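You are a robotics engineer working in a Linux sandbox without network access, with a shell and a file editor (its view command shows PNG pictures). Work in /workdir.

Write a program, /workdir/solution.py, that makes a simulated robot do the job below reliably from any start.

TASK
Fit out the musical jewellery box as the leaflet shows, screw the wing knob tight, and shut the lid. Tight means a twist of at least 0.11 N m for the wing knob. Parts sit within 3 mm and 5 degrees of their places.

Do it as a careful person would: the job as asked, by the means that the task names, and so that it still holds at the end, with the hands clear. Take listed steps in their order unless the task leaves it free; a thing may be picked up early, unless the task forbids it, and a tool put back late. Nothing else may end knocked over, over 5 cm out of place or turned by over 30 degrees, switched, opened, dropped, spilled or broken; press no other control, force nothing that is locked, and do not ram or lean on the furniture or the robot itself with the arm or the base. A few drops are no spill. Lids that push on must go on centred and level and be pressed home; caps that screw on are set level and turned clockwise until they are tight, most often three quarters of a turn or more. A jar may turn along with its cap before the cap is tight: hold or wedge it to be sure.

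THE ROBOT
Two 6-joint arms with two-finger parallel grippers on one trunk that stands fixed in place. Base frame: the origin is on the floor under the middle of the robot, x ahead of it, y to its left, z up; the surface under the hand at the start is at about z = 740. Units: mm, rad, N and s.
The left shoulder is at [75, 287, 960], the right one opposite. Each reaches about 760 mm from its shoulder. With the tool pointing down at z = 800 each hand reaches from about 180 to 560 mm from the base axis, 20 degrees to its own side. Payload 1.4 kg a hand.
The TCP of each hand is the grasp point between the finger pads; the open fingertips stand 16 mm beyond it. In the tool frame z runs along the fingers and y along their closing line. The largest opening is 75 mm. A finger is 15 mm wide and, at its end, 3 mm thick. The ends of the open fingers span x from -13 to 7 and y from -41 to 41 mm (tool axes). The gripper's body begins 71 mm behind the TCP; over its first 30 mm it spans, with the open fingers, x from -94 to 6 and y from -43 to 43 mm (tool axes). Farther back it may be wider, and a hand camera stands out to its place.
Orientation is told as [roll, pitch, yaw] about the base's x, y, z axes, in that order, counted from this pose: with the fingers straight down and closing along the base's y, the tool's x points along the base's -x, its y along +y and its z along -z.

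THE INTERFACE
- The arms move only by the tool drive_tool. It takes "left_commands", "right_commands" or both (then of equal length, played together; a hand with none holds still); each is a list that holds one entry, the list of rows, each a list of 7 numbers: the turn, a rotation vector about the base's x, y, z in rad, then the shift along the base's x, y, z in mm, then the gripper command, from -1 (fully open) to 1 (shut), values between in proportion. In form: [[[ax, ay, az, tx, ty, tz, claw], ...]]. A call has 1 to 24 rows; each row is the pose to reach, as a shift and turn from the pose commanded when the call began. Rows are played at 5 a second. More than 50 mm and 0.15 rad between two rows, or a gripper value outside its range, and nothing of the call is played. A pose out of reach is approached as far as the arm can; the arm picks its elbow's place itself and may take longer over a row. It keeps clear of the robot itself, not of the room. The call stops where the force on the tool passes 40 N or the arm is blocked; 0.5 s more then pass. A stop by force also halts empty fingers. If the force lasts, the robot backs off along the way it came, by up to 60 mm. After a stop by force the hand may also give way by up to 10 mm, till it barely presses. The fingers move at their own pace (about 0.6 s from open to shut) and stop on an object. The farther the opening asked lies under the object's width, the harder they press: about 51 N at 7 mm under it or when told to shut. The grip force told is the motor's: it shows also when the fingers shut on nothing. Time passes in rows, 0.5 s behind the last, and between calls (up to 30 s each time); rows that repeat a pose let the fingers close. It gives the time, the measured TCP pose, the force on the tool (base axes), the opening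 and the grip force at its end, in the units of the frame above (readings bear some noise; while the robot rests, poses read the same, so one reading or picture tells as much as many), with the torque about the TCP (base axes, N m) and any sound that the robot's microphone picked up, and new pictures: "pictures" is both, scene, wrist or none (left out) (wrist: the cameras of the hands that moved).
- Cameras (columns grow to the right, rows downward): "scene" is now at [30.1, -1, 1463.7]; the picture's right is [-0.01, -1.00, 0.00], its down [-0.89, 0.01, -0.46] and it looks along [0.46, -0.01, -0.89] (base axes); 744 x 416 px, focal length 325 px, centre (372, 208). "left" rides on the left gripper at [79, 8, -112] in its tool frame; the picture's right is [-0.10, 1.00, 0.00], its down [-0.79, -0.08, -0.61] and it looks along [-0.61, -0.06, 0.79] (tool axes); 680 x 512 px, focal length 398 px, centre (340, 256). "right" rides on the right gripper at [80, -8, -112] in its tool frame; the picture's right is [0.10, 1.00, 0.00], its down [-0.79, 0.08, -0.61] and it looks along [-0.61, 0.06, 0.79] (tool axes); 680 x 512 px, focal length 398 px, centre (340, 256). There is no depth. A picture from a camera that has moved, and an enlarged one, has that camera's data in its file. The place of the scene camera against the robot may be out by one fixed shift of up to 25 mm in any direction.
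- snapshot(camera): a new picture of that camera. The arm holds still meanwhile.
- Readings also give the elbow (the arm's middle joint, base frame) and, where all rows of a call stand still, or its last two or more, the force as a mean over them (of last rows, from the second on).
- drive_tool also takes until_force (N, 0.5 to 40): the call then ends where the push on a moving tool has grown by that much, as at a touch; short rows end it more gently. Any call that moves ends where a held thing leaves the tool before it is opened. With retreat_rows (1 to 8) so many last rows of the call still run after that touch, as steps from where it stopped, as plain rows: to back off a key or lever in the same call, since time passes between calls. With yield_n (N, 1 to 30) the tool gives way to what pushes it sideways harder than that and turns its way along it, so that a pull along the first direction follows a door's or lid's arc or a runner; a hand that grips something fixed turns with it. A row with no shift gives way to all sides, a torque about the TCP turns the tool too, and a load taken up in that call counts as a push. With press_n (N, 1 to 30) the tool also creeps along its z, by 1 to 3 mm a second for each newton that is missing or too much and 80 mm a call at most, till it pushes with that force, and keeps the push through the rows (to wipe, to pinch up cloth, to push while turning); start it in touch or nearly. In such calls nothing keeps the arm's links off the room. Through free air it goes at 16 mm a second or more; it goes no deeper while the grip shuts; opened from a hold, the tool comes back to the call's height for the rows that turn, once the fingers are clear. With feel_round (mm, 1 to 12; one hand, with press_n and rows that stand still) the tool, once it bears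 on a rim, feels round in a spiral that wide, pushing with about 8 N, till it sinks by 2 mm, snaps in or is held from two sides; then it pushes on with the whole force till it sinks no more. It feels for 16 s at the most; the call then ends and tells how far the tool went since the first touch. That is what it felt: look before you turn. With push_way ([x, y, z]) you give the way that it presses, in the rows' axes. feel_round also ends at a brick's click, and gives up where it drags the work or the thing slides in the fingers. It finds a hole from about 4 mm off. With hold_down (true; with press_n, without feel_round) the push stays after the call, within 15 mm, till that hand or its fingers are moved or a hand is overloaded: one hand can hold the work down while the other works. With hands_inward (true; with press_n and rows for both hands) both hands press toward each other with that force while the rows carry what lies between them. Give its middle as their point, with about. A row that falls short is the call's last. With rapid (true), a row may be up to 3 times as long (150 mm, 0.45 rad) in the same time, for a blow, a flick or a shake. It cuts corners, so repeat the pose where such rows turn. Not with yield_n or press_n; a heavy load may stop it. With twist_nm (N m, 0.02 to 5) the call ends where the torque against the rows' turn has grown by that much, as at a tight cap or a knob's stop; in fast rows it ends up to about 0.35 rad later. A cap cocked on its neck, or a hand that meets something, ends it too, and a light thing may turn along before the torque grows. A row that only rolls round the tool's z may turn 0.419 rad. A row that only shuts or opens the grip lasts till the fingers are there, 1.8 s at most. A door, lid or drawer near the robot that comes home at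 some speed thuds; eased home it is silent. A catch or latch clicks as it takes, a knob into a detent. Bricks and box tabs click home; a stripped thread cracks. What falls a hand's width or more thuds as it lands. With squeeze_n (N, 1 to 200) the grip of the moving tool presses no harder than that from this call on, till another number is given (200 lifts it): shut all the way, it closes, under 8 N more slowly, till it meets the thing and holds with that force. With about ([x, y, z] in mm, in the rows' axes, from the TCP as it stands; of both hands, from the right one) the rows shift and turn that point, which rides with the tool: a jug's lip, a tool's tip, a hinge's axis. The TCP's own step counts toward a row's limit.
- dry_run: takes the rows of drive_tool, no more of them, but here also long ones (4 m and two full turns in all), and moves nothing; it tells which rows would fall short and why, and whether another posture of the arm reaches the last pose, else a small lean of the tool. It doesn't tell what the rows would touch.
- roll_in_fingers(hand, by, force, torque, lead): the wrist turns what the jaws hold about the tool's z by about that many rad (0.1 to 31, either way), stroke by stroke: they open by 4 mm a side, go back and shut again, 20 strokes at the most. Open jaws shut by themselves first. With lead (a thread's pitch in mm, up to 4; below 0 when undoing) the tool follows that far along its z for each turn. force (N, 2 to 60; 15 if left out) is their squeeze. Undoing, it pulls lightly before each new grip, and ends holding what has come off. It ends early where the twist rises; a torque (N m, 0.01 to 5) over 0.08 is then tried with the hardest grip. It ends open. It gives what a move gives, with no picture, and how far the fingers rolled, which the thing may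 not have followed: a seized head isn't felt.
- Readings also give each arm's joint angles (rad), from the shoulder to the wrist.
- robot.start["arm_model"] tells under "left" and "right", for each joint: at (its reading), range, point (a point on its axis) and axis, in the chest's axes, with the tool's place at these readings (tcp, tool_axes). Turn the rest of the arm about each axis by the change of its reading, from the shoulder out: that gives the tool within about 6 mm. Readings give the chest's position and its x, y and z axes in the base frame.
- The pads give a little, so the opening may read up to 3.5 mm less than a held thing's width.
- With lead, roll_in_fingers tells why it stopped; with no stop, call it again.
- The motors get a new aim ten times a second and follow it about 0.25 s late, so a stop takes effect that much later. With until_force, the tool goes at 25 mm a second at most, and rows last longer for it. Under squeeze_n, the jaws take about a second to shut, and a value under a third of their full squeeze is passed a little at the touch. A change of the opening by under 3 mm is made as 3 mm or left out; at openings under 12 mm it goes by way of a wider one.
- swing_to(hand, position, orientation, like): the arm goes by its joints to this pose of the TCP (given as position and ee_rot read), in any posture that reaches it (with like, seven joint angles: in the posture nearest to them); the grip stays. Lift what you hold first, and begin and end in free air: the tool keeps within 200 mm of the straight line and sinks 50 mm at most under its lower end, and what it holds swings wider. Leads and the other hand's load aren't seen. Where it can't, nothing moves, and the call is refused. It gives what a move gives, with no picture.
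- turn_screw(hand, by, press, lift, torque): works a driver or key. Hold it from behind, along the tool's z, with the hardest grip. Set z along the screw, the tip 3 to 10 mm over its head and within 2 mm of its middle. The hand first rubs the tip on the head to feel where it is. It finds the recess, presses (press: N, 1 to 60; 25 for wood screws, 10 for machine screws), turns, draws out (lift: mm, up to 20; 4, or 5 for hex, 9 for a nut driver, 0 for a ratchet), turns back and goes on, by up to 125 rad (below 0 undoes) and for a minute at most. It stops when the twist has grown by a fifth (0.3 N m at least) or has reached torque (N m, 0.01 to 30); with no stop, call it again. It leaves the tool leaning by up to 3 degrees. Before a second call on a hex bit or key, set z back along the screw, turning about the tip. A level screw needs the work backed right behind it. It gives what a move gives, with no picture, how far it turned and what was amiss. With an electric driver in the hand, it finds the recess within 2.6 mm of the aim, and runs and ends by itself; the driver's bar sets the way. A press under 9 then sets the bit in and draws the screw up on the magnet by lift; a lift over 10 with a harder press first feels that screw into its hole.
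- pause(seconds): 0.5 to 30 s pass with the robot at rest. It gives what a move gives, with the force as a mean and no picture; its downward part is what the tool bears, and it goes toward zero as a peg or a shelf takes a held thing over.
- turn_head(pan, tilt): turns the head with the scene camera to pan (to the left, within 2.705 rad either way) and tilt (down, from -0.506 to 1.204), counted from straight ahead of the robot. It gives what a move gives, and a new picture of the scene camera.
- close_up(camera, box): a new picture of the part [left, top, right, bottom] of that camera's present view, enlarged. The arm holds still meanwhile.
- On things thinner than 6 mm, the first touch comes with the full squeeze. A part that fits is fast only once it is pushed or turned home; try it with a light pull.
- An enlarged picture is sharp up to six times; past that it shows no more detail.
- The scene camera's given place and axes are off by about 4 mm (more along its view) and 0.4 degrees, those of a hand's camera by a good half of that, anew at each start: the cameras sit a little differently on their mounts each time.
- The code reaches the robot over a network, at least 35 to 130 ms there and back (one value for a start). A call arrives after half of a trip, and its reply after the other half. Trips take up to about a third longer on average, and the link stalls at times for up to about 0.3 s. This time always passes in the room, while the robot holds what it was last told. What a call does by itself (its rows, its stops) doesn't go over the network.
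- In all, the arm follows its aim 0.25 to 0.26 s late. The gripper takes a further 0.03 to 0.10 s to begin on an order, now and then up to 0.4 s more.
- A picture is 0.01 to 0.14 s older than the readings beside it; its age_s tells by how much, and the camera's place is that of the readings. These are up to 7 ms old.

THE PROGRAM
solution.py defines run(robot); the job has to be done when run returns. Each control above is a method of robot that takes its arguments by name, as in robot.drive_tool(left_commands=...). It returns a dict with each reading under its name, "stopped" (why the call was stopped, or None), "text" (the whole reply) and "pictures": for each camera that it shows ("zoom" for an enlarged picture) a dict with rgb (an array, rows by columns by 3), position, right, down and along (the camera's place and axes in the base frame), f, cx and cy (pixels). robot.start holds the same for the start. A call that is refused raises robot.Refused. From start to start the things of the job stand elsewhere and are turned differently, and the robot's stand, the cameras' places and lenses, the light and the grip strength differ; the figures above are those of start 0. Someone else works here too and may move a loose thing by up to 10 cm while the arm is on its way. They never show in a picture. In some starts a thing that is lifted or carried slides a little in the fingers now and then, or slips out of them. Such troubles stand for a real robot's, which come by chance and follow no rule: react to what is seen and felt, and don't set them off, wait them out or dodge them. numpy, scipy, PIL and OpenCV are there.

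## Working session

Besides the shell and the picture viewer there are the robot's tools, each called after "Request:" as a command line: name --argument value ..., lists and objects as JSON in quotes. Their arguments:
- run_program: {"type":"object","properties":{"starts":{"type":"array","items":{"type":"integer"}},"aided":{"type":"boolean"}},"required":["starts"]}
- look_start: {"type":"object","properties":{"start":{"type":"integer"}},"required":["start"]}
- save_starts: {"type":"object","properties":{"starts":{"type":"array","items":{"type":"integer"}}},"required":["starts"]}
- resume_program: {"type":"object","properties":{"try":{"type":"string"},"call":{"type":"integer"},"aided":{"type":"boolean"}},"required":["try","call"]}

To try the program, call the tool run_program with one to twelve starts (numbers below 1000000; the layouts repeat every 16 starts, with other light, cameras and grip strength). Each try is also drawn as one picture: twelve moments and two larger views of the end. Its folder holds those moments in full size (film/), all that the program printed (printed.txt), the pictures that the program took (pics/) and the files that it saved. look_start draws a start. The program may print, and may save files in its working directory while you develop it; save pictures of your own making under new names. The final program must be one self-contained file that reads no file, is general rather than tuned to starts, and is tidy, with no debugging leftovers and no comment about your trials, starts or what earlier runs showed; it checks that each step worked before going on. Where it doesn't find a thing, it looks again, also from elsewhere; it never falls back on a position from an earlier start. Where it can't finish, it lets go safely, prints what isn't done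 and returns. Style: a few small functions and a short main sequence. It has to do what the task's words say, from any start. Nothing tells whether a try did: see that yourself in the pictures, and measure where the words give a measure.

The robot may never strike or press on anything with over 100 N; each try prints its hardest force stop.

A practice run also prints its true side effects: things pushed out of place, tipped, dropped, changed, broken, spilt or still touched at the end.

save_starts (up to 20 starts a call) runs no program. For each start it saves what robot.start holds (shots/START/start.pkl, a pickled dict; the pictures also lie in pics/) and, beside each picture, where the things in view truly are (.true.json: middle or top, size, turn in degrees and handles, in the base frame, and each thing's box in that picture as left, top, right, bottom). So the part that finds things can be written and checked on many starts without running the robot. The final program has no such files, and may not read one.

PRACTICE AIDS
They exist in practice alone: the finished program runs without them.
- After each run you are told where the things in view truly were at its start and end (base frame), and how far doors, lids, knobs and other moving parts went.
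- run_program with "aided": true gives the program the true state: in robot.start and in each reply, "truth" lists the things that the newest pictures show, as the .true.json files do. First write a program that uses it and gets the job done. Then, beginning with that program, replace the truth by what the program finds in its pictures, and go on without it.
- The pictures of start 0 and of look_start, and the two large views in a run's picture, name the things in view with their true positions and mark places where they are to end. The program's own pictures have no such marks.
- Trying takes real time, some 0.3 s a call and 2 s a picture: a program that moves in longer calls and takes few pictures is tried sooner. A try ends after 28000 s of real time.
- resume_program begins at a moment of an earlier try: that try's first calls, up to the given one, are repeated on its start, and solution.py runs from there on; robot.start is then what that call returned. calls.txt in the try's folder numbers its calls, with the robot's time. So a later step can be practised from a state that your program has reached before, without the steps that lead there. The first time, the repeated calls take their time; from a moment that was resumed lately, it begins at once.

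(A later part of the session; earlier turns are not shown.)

```bash
cd /workdir && ls && wc -l src/*.py && cat src/m_main.py src/k_knob.py
```

```text
build.sh
d0
dev
mont.py
notes.txt
old
pics
runs
shots
solution.py
src
start0
util.py
    73 src/a_geom.py
    99 src/b_shape.py
   200 src/c_fit.py
    77 src/d_models.py
    62 src/e_arm.py
   111 src/e_kit.py
   247 src/f_hand.py
   169 src/g_find.py
   126 src/g_stray.py
    75 src/h_plan.py
   247 src/i_bench.py
   556 src/j_moves.py
    92 src/k_knob.py
   267 src/l_lid.py
    82 src/m_main.py
  2483 total


# ---------------------------------------------------------------- recovering from trouble

TRIES = 6


def back_off(hand):
    """Draws the tool away from its work, stepping aside where the way is barred; empty fingers open a little first."""
    if hand.pose[0, 3] < 200 and abs(hand.pose[1, 3]) > 480:
        return
    if not hand.load and hand.gap < 60:
        hand.grip(hand.gap + 12)
    for aside in (None, move(z=25), move(0, -25 * SIDE[hand.side], 8), move(-25, 0, 8), move(25, 0, 8)):
        try:
            if aside is not None:
                hand.glide(aside @ hand.pose, 6)
            T = hand.pose
            back = 45 * (not hand.load and (T[2, 3] > TABLE + LIFT or tilt(T) > 45 * DEG))
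            hand.rise(np.clip(TABLE + 120 - (T @ move(z=-back))[2, 3], 0, LIFT), back)
            break
        except Trouble as trouble:
            print(trouble)
    hand.resync()


def recover(bench, keep):
    """Frees the hands; a load stays in the fingers only if it is to be kept and is seen to sit well."""
    for hand in sorted(bench.hands, key=lambda hand: bool(hand.load)):
        back_off(hand)
    if bench.box.pose is None:
        bench.survey()
    for hand in bench.hands:
        if hand.load:
            try:
                hand.check_load(hand.look())
            except Trouble:
                keep = False
            if not keep:
                put_aside(bench, hand)


def attempt(bench, step):
    """Carries out a step, and after trouble tries again; true once it is done."""
    trouble = None
    for count in range(TRIES):
        try:
            if trouble:
                recover(bench, keep=count % 3 > 0)
            if bench.box.pose is None or trouble:
                bench.look_round()
            step(bench)
            return True
        except Exception as error:
            trouble = error
            print(trouble)
            note('TROUBLE', trouble if isinstance(trouble, Trouble) else __import__('traceback').format_exc())
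            tell(bench, None)
    return False


def stand_clear(bench):
    recover(bench, keep=False)
    bench.park(*bench.hands)


# ---------------------------------------------------------------- the main sequence

def steps():
    for kind, seat in SEATS:
        verb, step = ('screw on', screw_on) if kind.twist else ('fit', fit)
        yield f'{verb} the {kind.name}', partial(step, kind=kind, seat=seat)
    yield 'shut the lid', shut
    yield 'put the box back', push_back


def run(robot):
    bench, todo = Bench(robot), list(steps())
    while todo and attempt(bench, todo[0][1]):
        todo.pop(0)
    attempt(bench, stand_clear)
    print('not done: ' + ', '.join(name for name, _ in todo) if todo else 'done')


# ---------------------------------------------------------------- the wing knob

TIGHT = 0.17  # N m of twist beyond that of the free-running knob
ROLLS = np.linspace(0, np.pi, 13)  # the rolls in a stroke at which the twist is read
LAG = 60 * DEG  # how far the wings may trail the fingers and still be taken between them


def spanner(knob, hand, lean):
    """The pose of fingertips that stand over the knob, leaning outward, and the gap that its wings need."""
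    gap = 14 + 8 * np.tan(lean)
    T = flat(*knob[:2, 3], bearing(hand, knob), knob[2, 3] + 16 + (gap / 2 - 2) * np.sin(lean))
    return T @ turn('y', -lean) @ DOWN @ move(z=3 - TIP), gap


def stroke_plan(bench, knob):
    """The hand, the lean and the first roll for the easiest half turns of the knob."""
    def cost(hand, lean, first):
        poses = [spanner(knob.pose, hand, lean)[0] @ turn('z', first + roll) for roll in ROLLS[::2]]
        room = min(leeway(hand.solve(raised(T, height))) for T in poses for height in (-5, 30))
        free = room > 0.03 and all(clearance(T, 44, bench.obstacles(hand, knob)) > 2 for T in poses)
        return (0.1 / room) ** 2 + (lean / 0.25) ** 2 + (norm((hand.pose - knob.pose)[:3, 3]) > 150) if free else np.inf

    plan = min(product(bench.hands, np.radians(range(0, 36, 5)), np.radians((-110, -90, -70))), key=lambda plan: cost(*plan))
    if cost(*plan) == np.inf:
        raise Trouble('no hand can turn the wing knob')
    return plan


def stroke(hand, path, usual):
    """Rolls the tool along the rest of a path, reading the twist; true if that rises by enough over the usual one."""
    for (start, end), twists in zip(pairwise(path), usual):
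        hand.follow(np.linspace(start, end, 3)[1:])
        twist = abs(hand.reading('torque') @ hand.read[:3, 2])
        if twist > np.median(twists or 0.12) + TIGHT:
            note('tight', len(usual), twist, twists)
            return True
        twists.append(twist)
    note('stroke', [round(float(u[-1]), 2) for u in usual if u])
    return False


def rehearse(bench, hand, tools):
    """Goes through the poses of a stroke in the air, backward; gives what the joints are off by, against the first pose."""
    paths = []
    bench.reach(hand, tools()[-1])
    for k in (-1, len(ROLLS) // 2, 0):
        hand.follow(np.linspace(hand.q, hand.solve(raised(tools()[k], 30)), 16)[1:])
        bench.sight(hand, bench.box, 15 if k < 0 else 8)
        paths.append(np.array([hand.solve(T) for T in tools()]))
    shares = np.array([np.interp(ROLLS, ROLLS[::6], row) for row in np.eye(3)[::-1]])
    return (shares[..., None] * paths).sum(0) - paths[-1]


def tighten(bench, knob):
    """Screws the knob down by half turns, its wings loose between the fingers, till it refuses twice or takes the box along."""
    hand, lean, first = stroke_plan(bench, knob)
    note('strokes', hand.side, lean / DEG, first / DEG)

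    def tools():
        return [spanner(knob.pose, hand, lean)[0] @ turn('z', first + roll) for roll in ROLLS]

    hand.grip(44)
    mend, usual = rehearse(bench, hand, tools), [[] for _ in ROLLS]
    note('mend', [between(T, hand.place(hand.solve(T) + d)) for T, d in zip(tools(), mend)][6], [between(T, hand.place(hand.solve(T) + d)) for T, d in zip(tools(), mend)][12])
    for _ in range(30):
        found, support = bench.inspect(hand, knob)
        if support < 0.35:
            knob.lose(knob.pose)
            raise Trouble('the wing knob is not on its stud')
        height = np.clip(knob.slot[2, 3] + 0.3 * (found - knob.pose)[2, 3] - 0.3, 34, 39)
        knob.slot = flat(*knob.slot[:2, 3], heading(inv(bench.box.pose) @ found), height)
        knob.pose = bench.box.pose @ knob.slot
        if len(knob.refusals) > 1 or any(between(bench.box.pose, before)[5] > 2.5 * DEG for before in knob.refusals):
            hand.rise(30)
            return
        wings = inv(tools()[0]) @ found
        start = np.searchsorted(ROLLS, (np.arctan2(wings[1, 0], wings[0, 0]) + LAG) % np.pi - LAG)
        path = [hand.solve(T) for T in tools()] + mend
        hand.follow([*np.linspace(hand.q, path[0], 4)[1:], *path[1:start + 1]])
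        hand.grip(spanner(knob.pose, hand, lean)[1])
        knob.refusals = (*knob.refusals, bench.box.pose) if stroke(hand, path[start:], usual[start:]) else ()
        hand.slacken()
        hand.grip(44)
        note('start', int(start))
        hand.follow(path[np.argmin(np.linalg.norm(path - hand.q, axis=1))::-1])
    raise Trouble('the wing knob does not get tight')


def screw_on(bench, kind, seat):
    tighten(bench, fit(bench, kind, seat))
```

```bash
cd /workdir && cat src/j_moves.py
```

```text
# ---------------------------------------------------------------- choosing how to move a thing

@dataclass
class Hold:
    """A way for a hand to hold a thing at a place."""
    cost: float
    hand: Hand
    grasp: np.ndarray  # the tool's pose on the thing
    width: float
    place: np.ndarray = None
    gap: float = 0  # how far the fingers can open there
    rise: float = 0  # how far over the place the thing has to be let go
    askew: np.ndarray = None  # the tool's pose on the thing before that turns in between the closing fingers


def grasps(pinches, leans, shifts):
    """The poses of the tool for these pinches, each with the width between the pads."""
    return [(T @ move(shift, 0, -6 * abs(np.sin(lean))) @ turn('y', lean) @ turn('z', flip) @ move(z=-TIP), width)
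            for (T, width), shift, lean, flip in product(pinches, shifts, np.radians(leans), (0, np.pi))]


def bite(shape, place, grasp, width, skew):
    """How far from the end of a thing the outer fingertip takes it, with the tool turned by skew."""
    along = np.cross((place @ grasp)[:3, 1], (0, 0, 1)) @ place[:3, :3]
    reach = (shape.corners - apply(grasp, (0, 0, TIP))) @ along
    return min(reach.max(), -reach.min()) - width / 2 * np.tan(abs(skew))


def holds(bench, thing, place, choice, spares, margin, drop=0, skew=0):
    """The ways to hold the thing at a place, or up to drop over it, with the fingers opened by one of the spares.

    skew turns the tool about the vertical. Ways like those that have failed cost more."""
    for hand, (grasp, width) in product(bench.hands, choice):
        T = nudge(place @ grasp @ move(z=TIP), np.array([0, 0, 0, 0, 0, skew])) @ move(z=-TIP)
        cost = effort(hand, T) if tilt(T) < 75 * DEG else np.inf
        if skew and cost < np.inf:
            depth = bite(thing.kind.shape, place, grasp, width, skew)
            cost += 4 * abs(skew) + (12 / depth) ** 2 if depth > 2.5 else np.inf
        itself = [] if hand.load else [(thing.kind.shape, raised(place, LIFT))]
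        if cost < np.inf and clearance(raised(place @ grasp, LIFT), width + 3, itself) > 0.5:
            obstacles = bench.obstacles(hand, thing)
            cost += 6 * max(0, 2.3 - nearness(raised(place @ grasp, LIFT), width + 8, itself))
            cost += sum(3 / (1 + norm(between(T, M) * (0.01, 0.01, 0.01, 4, 4, 4)) ** 2) for h, M in thing.failures if h is hand)
            for rise, spare in product(np.arange(drop + 1), spares):
                gap = min(width + spare, 75)
                if (all(clearance(raised(T, rise), opening, obstacles) > margin for opening in (gap, width, (gap + width) / 2))
                        and clearance(raised(T, LIFT), gap, itself) > 1 and clearance(raised(T, LIFT), gap, obstacles[:2]) > 3):
                    yield Hold(cost + (rise / 10) ** 2 + 4 / spare, hand, grasp, width, place, gap, rise, inv(place) @ T)
                    break


def meeting(giver, taker):
    """The cost and the pose of a thing in the air that passes from one hold to the other."""
    if clearance(raised(taker.grasp, 2 * TABLE), taker.width + 16,
                 [(gripper(round(giver.width + 10)), raised(giver.grasp, 2 * TABLE))]) < 3.5:
        return np.inf, None
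    left, right = (hold.grasp[:3, 2] for hold in sorted((giver, taker), key=lambda hold: hold.hand.side))
    level = np.eye(4)
    level[:3, :3] = Rotation.align_vectors([(0, 0, -1), (0, 1, 0)], [left + right, right - left])[0].as_matrix()
    poses = [flat(340, 0, yaw, TABLE + 160) @ turn('y', pitch) @ turn('x', lean) @ level
             for yaw, pitch, lean in product((0, -0.4, 0.4), (0, -0.4), (0, -0.3, 0.3))]
    costs = [sum(effort(hold.hand, T @ hold.grasp, (0,)) for hold in (giver, taker)) / 8 for T in poses]
    return min(costs), poses[np.argmin(costs)]


def cheapest(picks, puts, toll):
    """The cost of the best way from one of the picks to one of the puts, and that way: pick, meeting and put.

    toll is the cost of a change of hands."""
    best = np.inf, None
    for pick, put in sorted(product(picks, puts), key=lambda pair: pair[0].cost + pair[1].cost):
        cost = pick.cost + put.cost
        if pick.hand is put.hand and pick.grasp is put.grasp and cost < best[0]:
            best = cost, (pick, None, put)
        elif pick.hand is not put.hand and cost + toll < best[0] and -0.85 < pick.grasp[:3, 2] @ put.grasp[:3, 2] < 0.3:
            awkward, T = meeting(pick, put)
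            best = min(best, (cost + toll + awkward, (pick, T, put)), key=lambda item: item[0])
    return best


def seatings(bench, thing, seat, choice, margin):
    """The ways to hold a thing at its seat, from which it can be given its twist."""
    kind, puts = thing.kind, []
    for yaw in np.linspace(0, 2 * np.pi, 12 if kind.twist else 1 + kind.twofold, endpoint=False):
        for put in holds(bench, thing, bench.box.pose @ seat @ turn('z', yaw), choice, (16, 7), margin, kind.drop):
            twisted = [put.hand.solve(put.place @ turn('z', -kind.twist * share) @ put.grasp) for share in (0.5, 1)]
            sight = apply(put.place @ put.grasp, put.hand.mount[:3, 3]) - put.place[:3, 3]
            if min(map(leeway, twisted)) > 0.04:
                unseen = (norm(sight[:2]) / sight[2]) ** 2 if kind.twist else 9 * (kind is RING_ROLL and put.width < 30)
                puts.append(replace(put, cost=3 * put.cost + unseen))
    return sorted(puts, key=lambda put: put.cost)


def stopovers(bench, thing, choice, puts, limit):
    """The ways to set a thing down on the table, from where it gets to one of the puts at a cost under limit."""
    kind = thing.kind
    easy = [put for hand in bench.hands for put in islice((put for put in puts if put.hand is hand), 4)]
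    for spot in bench.spots(thing, 7 if kind.twist else 5):
        picks = holds(bench, thing, spot, [(put.grasp, put.width) for put in easy], (20,), 3)
        onward = cheapest(picks, easy, kind.tolls[1])[0] + 2 + 15 * kind.plank
        for stop in holds(bench, thing, spot, choice if onward < limit else [], (16, 8), 2, 4 * bool(bench.holding(thing))):
            yield replace(stop, cost=stop.cost / 2 + onward)


def way_for(bench, thing, seat):
    """The next move that brings the thing to its seat: straight there, or to a handier spot on the table first.

    Where there is none, it is a pick without a put."""
    kind, hand, best, anyhow = thing.kind, bench.holding(thing), (np.inf, None), []
    plain = grasps(kind.pinches, range(-50, 51, 10), [0])
    fine, finest = (grasps(kind.pinches + kind.odd_pinches + kind.stray_pinches * thing.fallen,
                           range(-180, 180, 10) if thing.fallen else range(-70, 71, 5), {*np.linspace(-kind.play, kind.play, count)})
                    for count in (3, 7))
    for choice, skews, spares in ((plain, [0], (32, 20, 13, 8)), (fine, [0], (32, 20, 13, 8)),
                                  (finest, (-0.5, -0.3, -0.15, 0.15, 0.3, 0.5), (24, 14))):
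        picks = [Hold(0, hand, inv(hand.held), hand.width)] if hand else [
            pick for skew in skews for pick in holds(bench, thing, thing.pose, choice, spares, 0.8 if thing.fallen and thing.holder else 2.5, skew=skew)]
        taken, anyhow = list({id(pick.grasp): (pick.grasp, pick.width) for pick in picks}.values()), anyhow + picks
        puts = seatings(bench, thing, seat, choice + taken * bool(hand), -1 if hand and choice is fine else 0.5) if picks else []
        best = min(best, cheapest(picks, puts, kind.tolls[1]), key=lambda item: item[0])
        if puts and best[0] > puts[0].cost + 5 + 2 * bool(hand) + 15 * kind.plank:
            stops = stopovers(bench, thing, taken + plain * bool(kind.twist or thing.fallen), puts, best[0] - 1)
            best = min(best, cheapest(picks, list(stops), kind.tolls[0]), key=lambda item: item[0])
        note('way', kind.name, best[0], best[1] and [(h.hand.side, h.place is not None and round(tilt(h.place @ h.grasp) / DEG), h.width, h.gap, int(h.rise)) for h in best[1][::2]])
        if best[0] < 16 + 8 * bool(kind.twist or thing.fallen) or hand and choice is fine:
            break
    if not anyhow:
        thing.mislay()
        raise Trouble(f'no hand can take the {kind.name}')
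    return best[1] or (min(anyhow, key=lambda pick: pick.cost), None, None)


# ---------------------------------------------------------------- moving things

SPOTS = np.array(list(product(np.linspace(-4, 4, 33), repeat=2)))  # where an opening may lie, beside where it is seen


def feel_table(hand, T):
    """Where the tool at T comes near the table, touches that with the open fingers to mend the hand's height; true if so."""
    corners = np.vstack(fingers(hand.gap))
    tip = move(*corners[apply(T, corners)[:, 2].argmin()])
    over = (T @ tip)[2, 3] - TABLE
    if over < 6:
        hand.shift[2] -= np.clip(hand.peck(raised(T @ tip, -over), tip, 8) + 1.5, -8, 8)
        hand.dip(-11, tip)
    return over < 6


def take(bench, thing, hold):
    """Picks a thing up."""
    hand = hold.hand
    hand.grip(hold.gap)
    bench.reach(hand, thing.pose @ hold.askew)
    for height, seen, reach in ((50, thing.holder or thing, 25), (10, thing, 5)):
        hand.glide(raised(thing.pose @ hold.askew, height))
        bench.sight(hand, seen, reach)
    if feel_table(hand, thing.pose @ hold.askew):
        bench.sight(hand, thing, 4)
    T = thing.pose @ hold.askew
    hand.glide(T, 5)
    if hand.settle(T, 2.4 if thing.kind.squeeze == SOFT else 1.2) > 8:
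        raise Trouble(f'the fingers do not get down to the {thing.kind.name}')
    if thing.kind.twist and hold.width < 6:
        shut_round_wings(hand, 4)
    hand.seize(thing, hold)
    thing.holder, thing.presses, thing.refusals = None, 0, ()
    hand.glide(raised(hand.pose, 12), 4)
    hand.glide(raised(T, LIFT))
    hand.check_load(hand.look())


def shut_round_wings(hand, step):
    """Nearly shuts the fingers round the knob's wings, backing off by that step while they meet its foot; gives the way there."""
    ray = (0, 0, TIP) - hand.mount[:3, 3]
    for _ in range(4):
        hand.grip(7)
        if hand.gap < 9:
            break
        hand.grip(20)
        hand.glide(hand.pose @ move(*-step * ray / norm(ray)), 2)
    note('wings', _)
    return ray / norm(ray)


def pass_over(bench, pick, meet, put):
    """Passes the load from one hand to the other."""
    giver, taker, thing = pick.hand, put.hand, pick.hand.load
    bench.park(taker)
    bench.go(giver, meet @ inv(giver.held))
    giver.check_load(giver.look())
    pose = giver.pose @ giver.held
    shape = joined((giver.form, move()), (Shape(fingers(giver.gap + 1, FINGER[:3]), 50), inv(giver.held)), step=1.5)
    taker.grip(min(put.width + 16, 75))
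    bench.go(taker, pose @ put.grasp @ move(z=-70))
    for back, reach in ((45, 15), (18, 4)):
        taker.glide(pose @ put.grasp @ move(z=-back), 6)
        T, support = locate(taker.anchored(taker.look()), shape, pose, reach * np.array([0.6, 0.6, 0.6, 0.002, 0.002, 0.002]), reach)
        note('pass', support, between(pose, T))
        pose = T
        if support < 0.22:
            raise Trouble(f'the {thing.kind.name} is not to be seen in the {giver.side} hand')
    taker.glide(pose @ put.grasp, 3)
    taker.settle(pose @ put.grasp, 1)
    if thing.kind.twist and put.width < 6:
        ray = shut_round_wings(taker, 6)
        taker.glide(taker.pose @ move(*15 * ray), 2)  # up against the foot, whose distance the camera can't tell
        put = replace(put, grasp=raised(put.grasp, -2))
    taker.seize(thing, replace(put, askew=put.grasp))
    giver.load = None
    giver.grip(min(pick.width + 12, 75))
    giver.glide(giver.pose @ move(z=-50), 6)
    bench.park(giver)
    taker.check_load(taker.look())


def let_go(hand, gap):
    """Opens the fingers and draws them up; fingers that are hemmed in give way and come up a little first."""
    hand.slacken()
    hand.load = None
    for _ in range(4):
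        hand.grip(gap)
        if hand.gap > gap - 4:
            break
        note('hemmed', hand.gap, gap)
        hand.grip(hand.gap - 5)
        hand.glide(raised(hand.pose, 7), 3)
    hand.glide(raised(hand.pose, 10), 4)
    hand.rise(40)


def set_down(bench, hold):
    """Sets the load down on the table."""
    hand, thing = hold.hand, hold.hand.load
    bench.reach(hand, hold.place @ inv(hand.held))
    hand.check_load(hand.look())
    hand.glide(raised(hold.place @ inv(hand.held), 14), 6)
    hand.peck(hold.place, hand.held, 8)
    T = hand.pose @ hand.held
    thing.pose, thing.fallen = flat(*T[:2, 3], heading(T)), thing.kind.plank
    let_go(hand, hold.gap)


def likeliest(misses, play):
    """The spot, beside where an opening with that play is seen, that is most worth a try after these misses.

    Each miss is a spot, with a hint of the way from there to the opening."""
    def hits(spots):
        return np.exp(-cdist(np.divide(spots, play), SPOTS / play) ** 3)

    odds = (1 + (SPOTS ** 2).sum(1)) ** -2
    for spot, hint in misses:
        odds *= (1 - 0.8 * hits([spot])[0]) * (1 + 0.6 * np.tanh((SPOTS - spot) @ hint))
    return np.r_[SPOTS[(hits(SPOTS) @ odds).argmax()], 0]


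def landing(hand, point, place, aim):
    """Where a point of the tool has come to rest against a place, and its drift on the way to its aim there."""
    spot, arc = (inv(place) @ hand.pose @ point)[:3, 3], levers(hand.side, hand.q, point)[1, :3] @ place[:3, :3]
    return spot, spot - aim - arc / arc[2] * (spot - aim)[2]


def enter(bench, hand, seat, misses):
    """Pecks with the load at its opening till it is in; gives the end that has borne more.

    Each miss shows which end has caught and how far aside; a divider then also moves away from that end's wall."""
    def rim():
        return raised(bench.box.pose @ seat, kind.entry)

    kind = hand.load.kind
    reach, play = kind.shape.high[0], (2.2, 0.65) if kind.plank else (1.1, 1.1)
    mends = {end: np.zeros(3) for end in BOTH}
    for _ in range(12):
        bench.sight(hand, bench.box, 4)
        aims = {end: likeliest(misses[end], play) for end in BOTH}
        for end in BOTH:
            if kind.plank:
                aims[end][0] = np.clip(0.6 * (len(misses[-1]) - len(misses[1])), -5, 5)
            aims[end] += mends[end]
        note('aims', aims[1], aims[-1])
        height = hand.peck(rim() @ move(*(aims[1] + aims[-1]) / 2) @ turn('z', (aims[1] - aims[-1])[1] / (2 * reach)), hand.held, 7)
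        x, y, _ = hand.reading('torque') @ rim()[:3, :3]
        caught = 1 if y < 0 else -1
        if height + 0.5 * hand.reading('contact_force')[2] + 25 * np.hypot(x, y) < -2.8:
            return caught
        risen = kind.plank and hand.pivot(caught * reach, rim()[2, 3] + 1)
        bench.sight(hand, bench.box, 4)
        for end in [caught] if kind.plank else BOTH:
            spot, drift = landing(hand, hand.held @ move(end * reach, 0, -risen), rim() @ move(end * reach), aims[end])
            note('miss', end, spot, drift, float(risen))
            misses[end].append((spot[:2], np.clip((3 * y, -3 * x), -1, 1) * (0.4 if kind.plank else 1)))
            mends[end] = 0.4 * mends[end] - 0.6 * drift
        hand.dip(height - 10, hand.held)
    raise Trouble(f'the {kind.name} does not go in')


def find_stud(hand, rim, ray, misses):
    """Pecks with the knob, first beside the hole to learn its height along the camera's ray; true once it sinks onto the stud."""
    error = hand.peck(move(*4 * hand.pose[:2, 1]) @ rim, hand.held, 7)
    if abs(error) > 6:
        return False
    hand.held = hand.grasped = move(*ray * error / -(hand.pose[2, :3] @ ray)) @ hand.held
    mend = np.zeros(3)
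    for _ in range(6):
        aim = likeliest(misses, (1.1, 1.1)) + mend
        if hand.peck(rim @ move(*aim), hand.held) < -1.1:
            return True
        spot, drift = landing(hand, hand.held, rim, aim)
        misses.append((spot[:2], (0, 0)))
        mend = 0.5 * (mend - drift)
    return False


def thread_on(bench, hand, seat, misses):
    """Finds the stud with the knob and turns that as far as the arm allows; true if it has stayed on, else it is turned free."""
    def turning(angles):
        return list(takewhile(lambda q: leeway(q) > 0.04, (hand.solve(axis @ turn('z', a) @ inv(hand.held)) for a in np.radians(angles))))

    bench.sight(hand, bench.box, 4)
    rim, ray = raised(bench.box.pose @ seat, WING_KNOB.entry), hand.held[:3, 3] - hand.mount[:3, 3]
    found = find_stud(hand, rim, ray, misses)
    spy(bench, hand, 'in' if found else 'out')
    axis = flat(*(hand.pose @ hand.held)[:2, 3], heading(rim), rim[2, 3] - 2.5) if found else hand.pose @ hand.held
    path, free = turning(range(0, -181, -5)) * found, turning(range(0, 31, 5))
    if path:
        hand.follow(path, 2.5)
        bench.sight(hand, bench.box, 6)
        off = between(bench.box.pose @ seat, hand.pose @ hand.held)
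        note('thread', 5 * len(path) - 5, off, hand.reading('contact_force'))
        spy(bench, hand, 'turned')
        if norm(np.cross(off[:3], hand.pose[:3, :3] @ ray)) < 3 * norm(ray):
            return True
    hand.follow(path[::-1] + free or [hand.q])
    hand.glide(raised(hand.pose, 11), 4)
    return False


def push_down(bench, hand, seat, rise):
    """Takes the load, which is in its opening, down to that height over its seat, pushing if it sticks; false if it has caught."""
    for press in (0, 3):
        hand.glide(raised(bench.box.pose @ seat @ inv(hand.held), rise - 1), 3, press)
        note('down', press, between(bench.box.pose @ seat, hand.pose @ hand.held), hand.reading('torque'))
        if (hand.pose @ hand.held - bench.box.pose @ seat)[2, 3] < max(rise + 2.5, hand.load.kind.drop):
            break
    hand.slacken()
    bench.sight(hand, bench.box, 4)
    off = between(bench.box.pose @ seat, hand.pose @ hand.held)
    note('release', off)
    return off[2] < rise + 7 and norm(off[3:]) < 8 * DEG


def seat_in(bench, thing, seat, hand, grasp):
    """Takes note that a thing is at its seat, and of where to look at it from; a divider's tilt shows only from the side."""
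    thing.holder, thing.slot, thing.pose, thing.fallen = bench.box, seat, bench.box.pose @ seat, False
    T = raised(thing.pose @ grasp, 65 if thing.kind.plank else 50)
    poses = [T @ turn('z', roll) @ move(30) for roll in (1.1, -1.1, 0.7, -0.7)] if thing.kind.plank else [T]
    thing.lookout = hand, inv(bench.box.pose) @ min(poses, key=lambda T: effort(hand, T, [0]))




def bring_in(bench, hold):
    """Lowers the load into the box and lets it go there."""
    hand, thing, kind = hold.hand, hold.hand.load, hold.hand.load.kind
    seat, high, misses = inv(bench.box.pose) @ hold.place, max(kind.entry + 24, 46), {end: [] for end in BOTH}
    free = kind is RING_ROLL and not bench.seated(kind, move(-BAY, seat[1, 3]))
    outward = np.sign(round(seat[0, 3] + BAY)) * free  # an outer roll goes in free and then hugs its wall

    def tool(height):
        return raised(bench.box.pose @ seat @ inv(hand.held), height)

    bench.reach(hand, tool(0))
    hand.glide(tool(high))
    bench.sight(hand, bench.box, 15)
    hand.glide(tool(high - 8), 5)
    for _ in range(3):
        hand.glide(tool(kind.entry + 11), 5)
        if kind.twist and thread_on(bench, hand, seat, misses[1]):
            seat = flat(*seat[:2, 3], heading(inv(bench.box.pose) @ hand.pose @ hand.held), seat[2, 3])
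            break
        if not kind.twist:
            end = enter(bench, hand, move(-2.5 * outward) @ seat, misses)
            if push_down(bench, hand, move(2 * outward) @ seat, hold.rise):
                break
            if kind.plank:
                hand.pivot(end * kind.shape.high[0], (bench.box.pose @ seat)[2, 3] + kind.entry)
    else:
        raise Trouble(f'the {kind.name} does not go in')
    seat_in(bench, thing, seat, hand, inv(hand.held))
    let_go(hand, hold.gap)


def touching(bench, thing, points, cant):
    """The hand and the tool's poses that best take shut fingertips through these points by a thing; None if there is no way.

    cant is the angle by which the tips lead."""
    ahead, ways = np.subtract(points[1], points[0]), []
    canted = nudge(move(), np.r_[0, 0, 0, cant * np.cross(ahead, (0, 0, 1)) / norm(ahead)])
    for hand, lean in product(bench.hands, np.radians(range(-20, 51, 10))):
        for extra, yaw in ((0, heading(bench.box.pose) + np.pi / 2), (2, bearing(hand, thing.pose))):
            tool = canted @ flat(0, 0, yaw, 6 * abs(np.sin(lean))) @ turn('y', -lean) @ DOWN @ move(z=-TIP)
            poses = [move(*point) @ tool for point in points]
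            ways.append((max(effort(hand, T) for T in poses) + extra, hand, poses))
    return next(((hand, poses) for cost, hand, poses in sorted(ways, key=lambda way: way[0]) if cost < np.inf and all(
        clearance(raised(T, 3), 0, bench.obstacles(hand, thing if k else None)) > 0.3 for k, T in enumerate(poses))), None)


def rub(bench, thing, points, press=0, cant=0):
    """Brings shut fingertips down by a thing and takes them through these points, pressing down with so many N; true if done."""
    way, anchor = touching(bench, thing, points, cant), thing.holder or thing
    if way is None:
        return False
    hand, poses = way[0], inv(anchor.pose) @ way[1]
    hand.grip(60)
    bench.reach(hand, anchor.pose @ poses[0])
    hand.glide(raised(anchor.pose @ poses[0], 45))
    bench.sight(hand, anchor, 20)
    first, *others = anchor.pose @ poses
    hand.grip(0, SOFT)
    hand.glide(raised(first, 12 if press else 30))
    hand.settle(first, 1, over=(8, 35))
    hand.glide(raised(first, -0.75 * press), 3)
    hand.glide(hand.pose, 3, press)
    note('touch', apply(hand.pose, (0, 0, TIP)) - apply(first, (0, 0, TIP)), hand.reading('contact_force'))
    for T in others:
        hand.glide(T, 2, press)
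    note('rubbed', apply(hand.pose, (0, 0, TIP)) - apply(T, (0, 0, TIP)), hand.reading('contact_force'))
    hand.slacken()
    hand.glide(raised(hand.pose, 15), 4)
    hand.rise(30)
    hand.grip(60)
    return True


def press_home(bench, thing, found):
    """Presses a part that sits askew down at its highest spot, working it to and fro toward its seat."""
    shape = thing.kind.shape
    sides = [-1] if thing.kind is PLATE else BOTH  # the cover would tip under a push at its back
    spot = max(((*shape.high[:2] * 0.6 * signs, shape.high[2]) for signs in product(BOTH, sides)), key=lambda spot: apply(found, spot)[2])
    top, home = apply(found, spot), apply(thing.pose, spot)
    way = np.r_[(home - top)[:2], 0] / norm((home - top)[:2])
    note('pressed', top - home)
    thing.presses += 1
    rub(bench, thing, [top, home + 3 * way, home - way], press=4)


def shove(bench, thing, place):
    """Pushes a roll that stands in its bay sideways to a place, low down; true if the fingertips get in behind it."""
    off = (inv(place) @ thing.pose)[0, 3]
    thing.presses += 1
    return any(rub(bench, thing, apply(place, [(off + np.sign(off) * room, 0, 5), (np.sign(off) * 11, 0, 5)]), cant=0.18)
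               for room in (18, 15.5))


def excess(thing, found):
    """By how many mm a part that is found in that pose stands higher over its seat than it may."""
    corners = thing.kind.shape.corners
    return (apply(found, corners) - apply(thing.pose, corners))[:, 2].max() - thing.kind.proud * (1 + 0.15 * thing.presses)


def adopt(bench, thing):
    """Works a thing that has fallen nearly into a free seat home without lifting it; false if it lies too far off for that."""
    kind, found = thing.kind, thing.pose
    choice = grasps(kind.pinches, range(-50, 51, 10), [0])
    for seat in (seat for other, seat in SEATS if other is kind and not bench.seated(kind, seat)):
        for put in seatings(bench, thing, seat, choice, 0.5):
            off = between(move(), inv(put.place) @ found)
            aside = kind is RING_ROLL and off[2] < 4 and 2.5 < abs(off[0]) < 46
            if norm(off[int(aside):2]) > 6 or off[2] > 15 or norm(off[3:5]) > 22 * DEG or abs(off[5]) > 16 * DEG:
                continue
            if aside and (thing.presses > 3 or not shove(bench, thing, put.place)):
                break
            seat_in(bench, thing, seat @ turn('z', heading(inv(bench.box.pose @ seat) @ put.place)), put.hand, put.grasp)
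            note('adopt', off, aside)
            if not aside and excess(thing, found) < 0:
                thing.lookout = None
            elif not aside and (thing.presses > 2 or kind in (WORKS, WING_KNOB)):
                thing.pose, thing.slot, thing.fallen = found, inv(bench.box.pose) @ found, True
                return False
            elif not aside:
                press_home(bench, thing, found)
            return True
    return False




def secure(bench, thing):
    """Sees whether a part sits well in the box and presses it home if not; false if it has to be looked for anew."""
    kind = thing.kind
    while thing.lookout:
        hand, T = thing.lookout[0], bench.box.pose @ thing.lookout[1]
        if norm(between(hand.pose, T) * (1, 1, 1, 80, 80, 80)) > 25:
            bench.park(bench.other(hand))
            bench.go(hand, T)
        found, support = bench.inspect(hand, thing)
        seen, over = support > (0.52 if kind.squeeze == SOFT else 0.35), excess(thing, found)
        note('proud', over + kind.proud)
        tell(bench, thing)
        if seen and over < 0:
            thing.lookout = None
        elif seen and over < 11 and thing.presses < 3 and kind not in (WORKS, WING_KNOB):
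            press_home(bench, thing, found)
        else:
            thing.lose(thing.pose)
            return False
    return True


def put_aside(bench, hand):
    """Sets the load on the table, upright if it can be, else however it sits in the fingers."""
    thing, ways = hand.load, []
    corners = np.vstack([apply(hand.held, thing.kind.shape.corners), gripper(round(hand.gap)).corners])
    for spot, (extra, tool) in product(bench.spots(thing, 8), ((0, inv(hand.held)), (30, turn('y', -0.2) @ DOWN))):
        T = spot @ turn('z', -heading(tool @ hand.held)) @ tool
        T = move(*(spot - T @ hand.held)[:2, 3], TABLE + 1 - apply(T, corners)[:, 2].min()) @ T
        ways.append((extra + effort(hand, T) + 100 * (clearance(T, 75, bench.obstacles(hand)) < 3), T))
    T = min(ways, key=lambda way: way[0])[1]
    bench.reach(hand, T)
    hand.glide(raised(T, 14))
    hand.peck(raised(T @ hand.held, -1), hand.held, 8)
    thing.lose(hand.pose @ hand.held)
    let_go(hand, min(hand.width + 20, 75))


def move_on(bench, thing, seat):
    """Makes the next move that brings a thing to its seat."""
    pick, meet, put = way_for(bench, thing, seat)
    hold, failures = put if pick.hand.load else pick, thing.failures
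    thing.failures += ((hold.hand, hold.place @ hold.askew),) if hold else ()  # till the move is through
    if not pick.hand.load:
        take(bench, thing, pick)
    elif put is None:
        put_aside(bench, pick.hand)
    elif meet is not None:
        pass_over(bench, pick, meet, put)
        if thing.kind.tolls[1] == np.inf:
            set_down(bench, put)
    elif put.place[2, 3] < TABLE + 2:
        set_down(bench, put)
    else:
        bring_in(bench, put)
    thing.failures = failures


def fit(bench, kind, seat):
    """Brings a thing of this kind to its seat in the box."""
    for _ in range(20):
        thing = bench.seated(kind, seat) or bench.fetchable(kind)
        if thing in bench.contents():
            if secure(bench, thing):
                return thing
        elif thing.holder is not bench.box or not adopt(bench, thing):
            move_on(bench, thing, seat)
    raise Trouble(f'the {kind.name} does not get to its seat')
```

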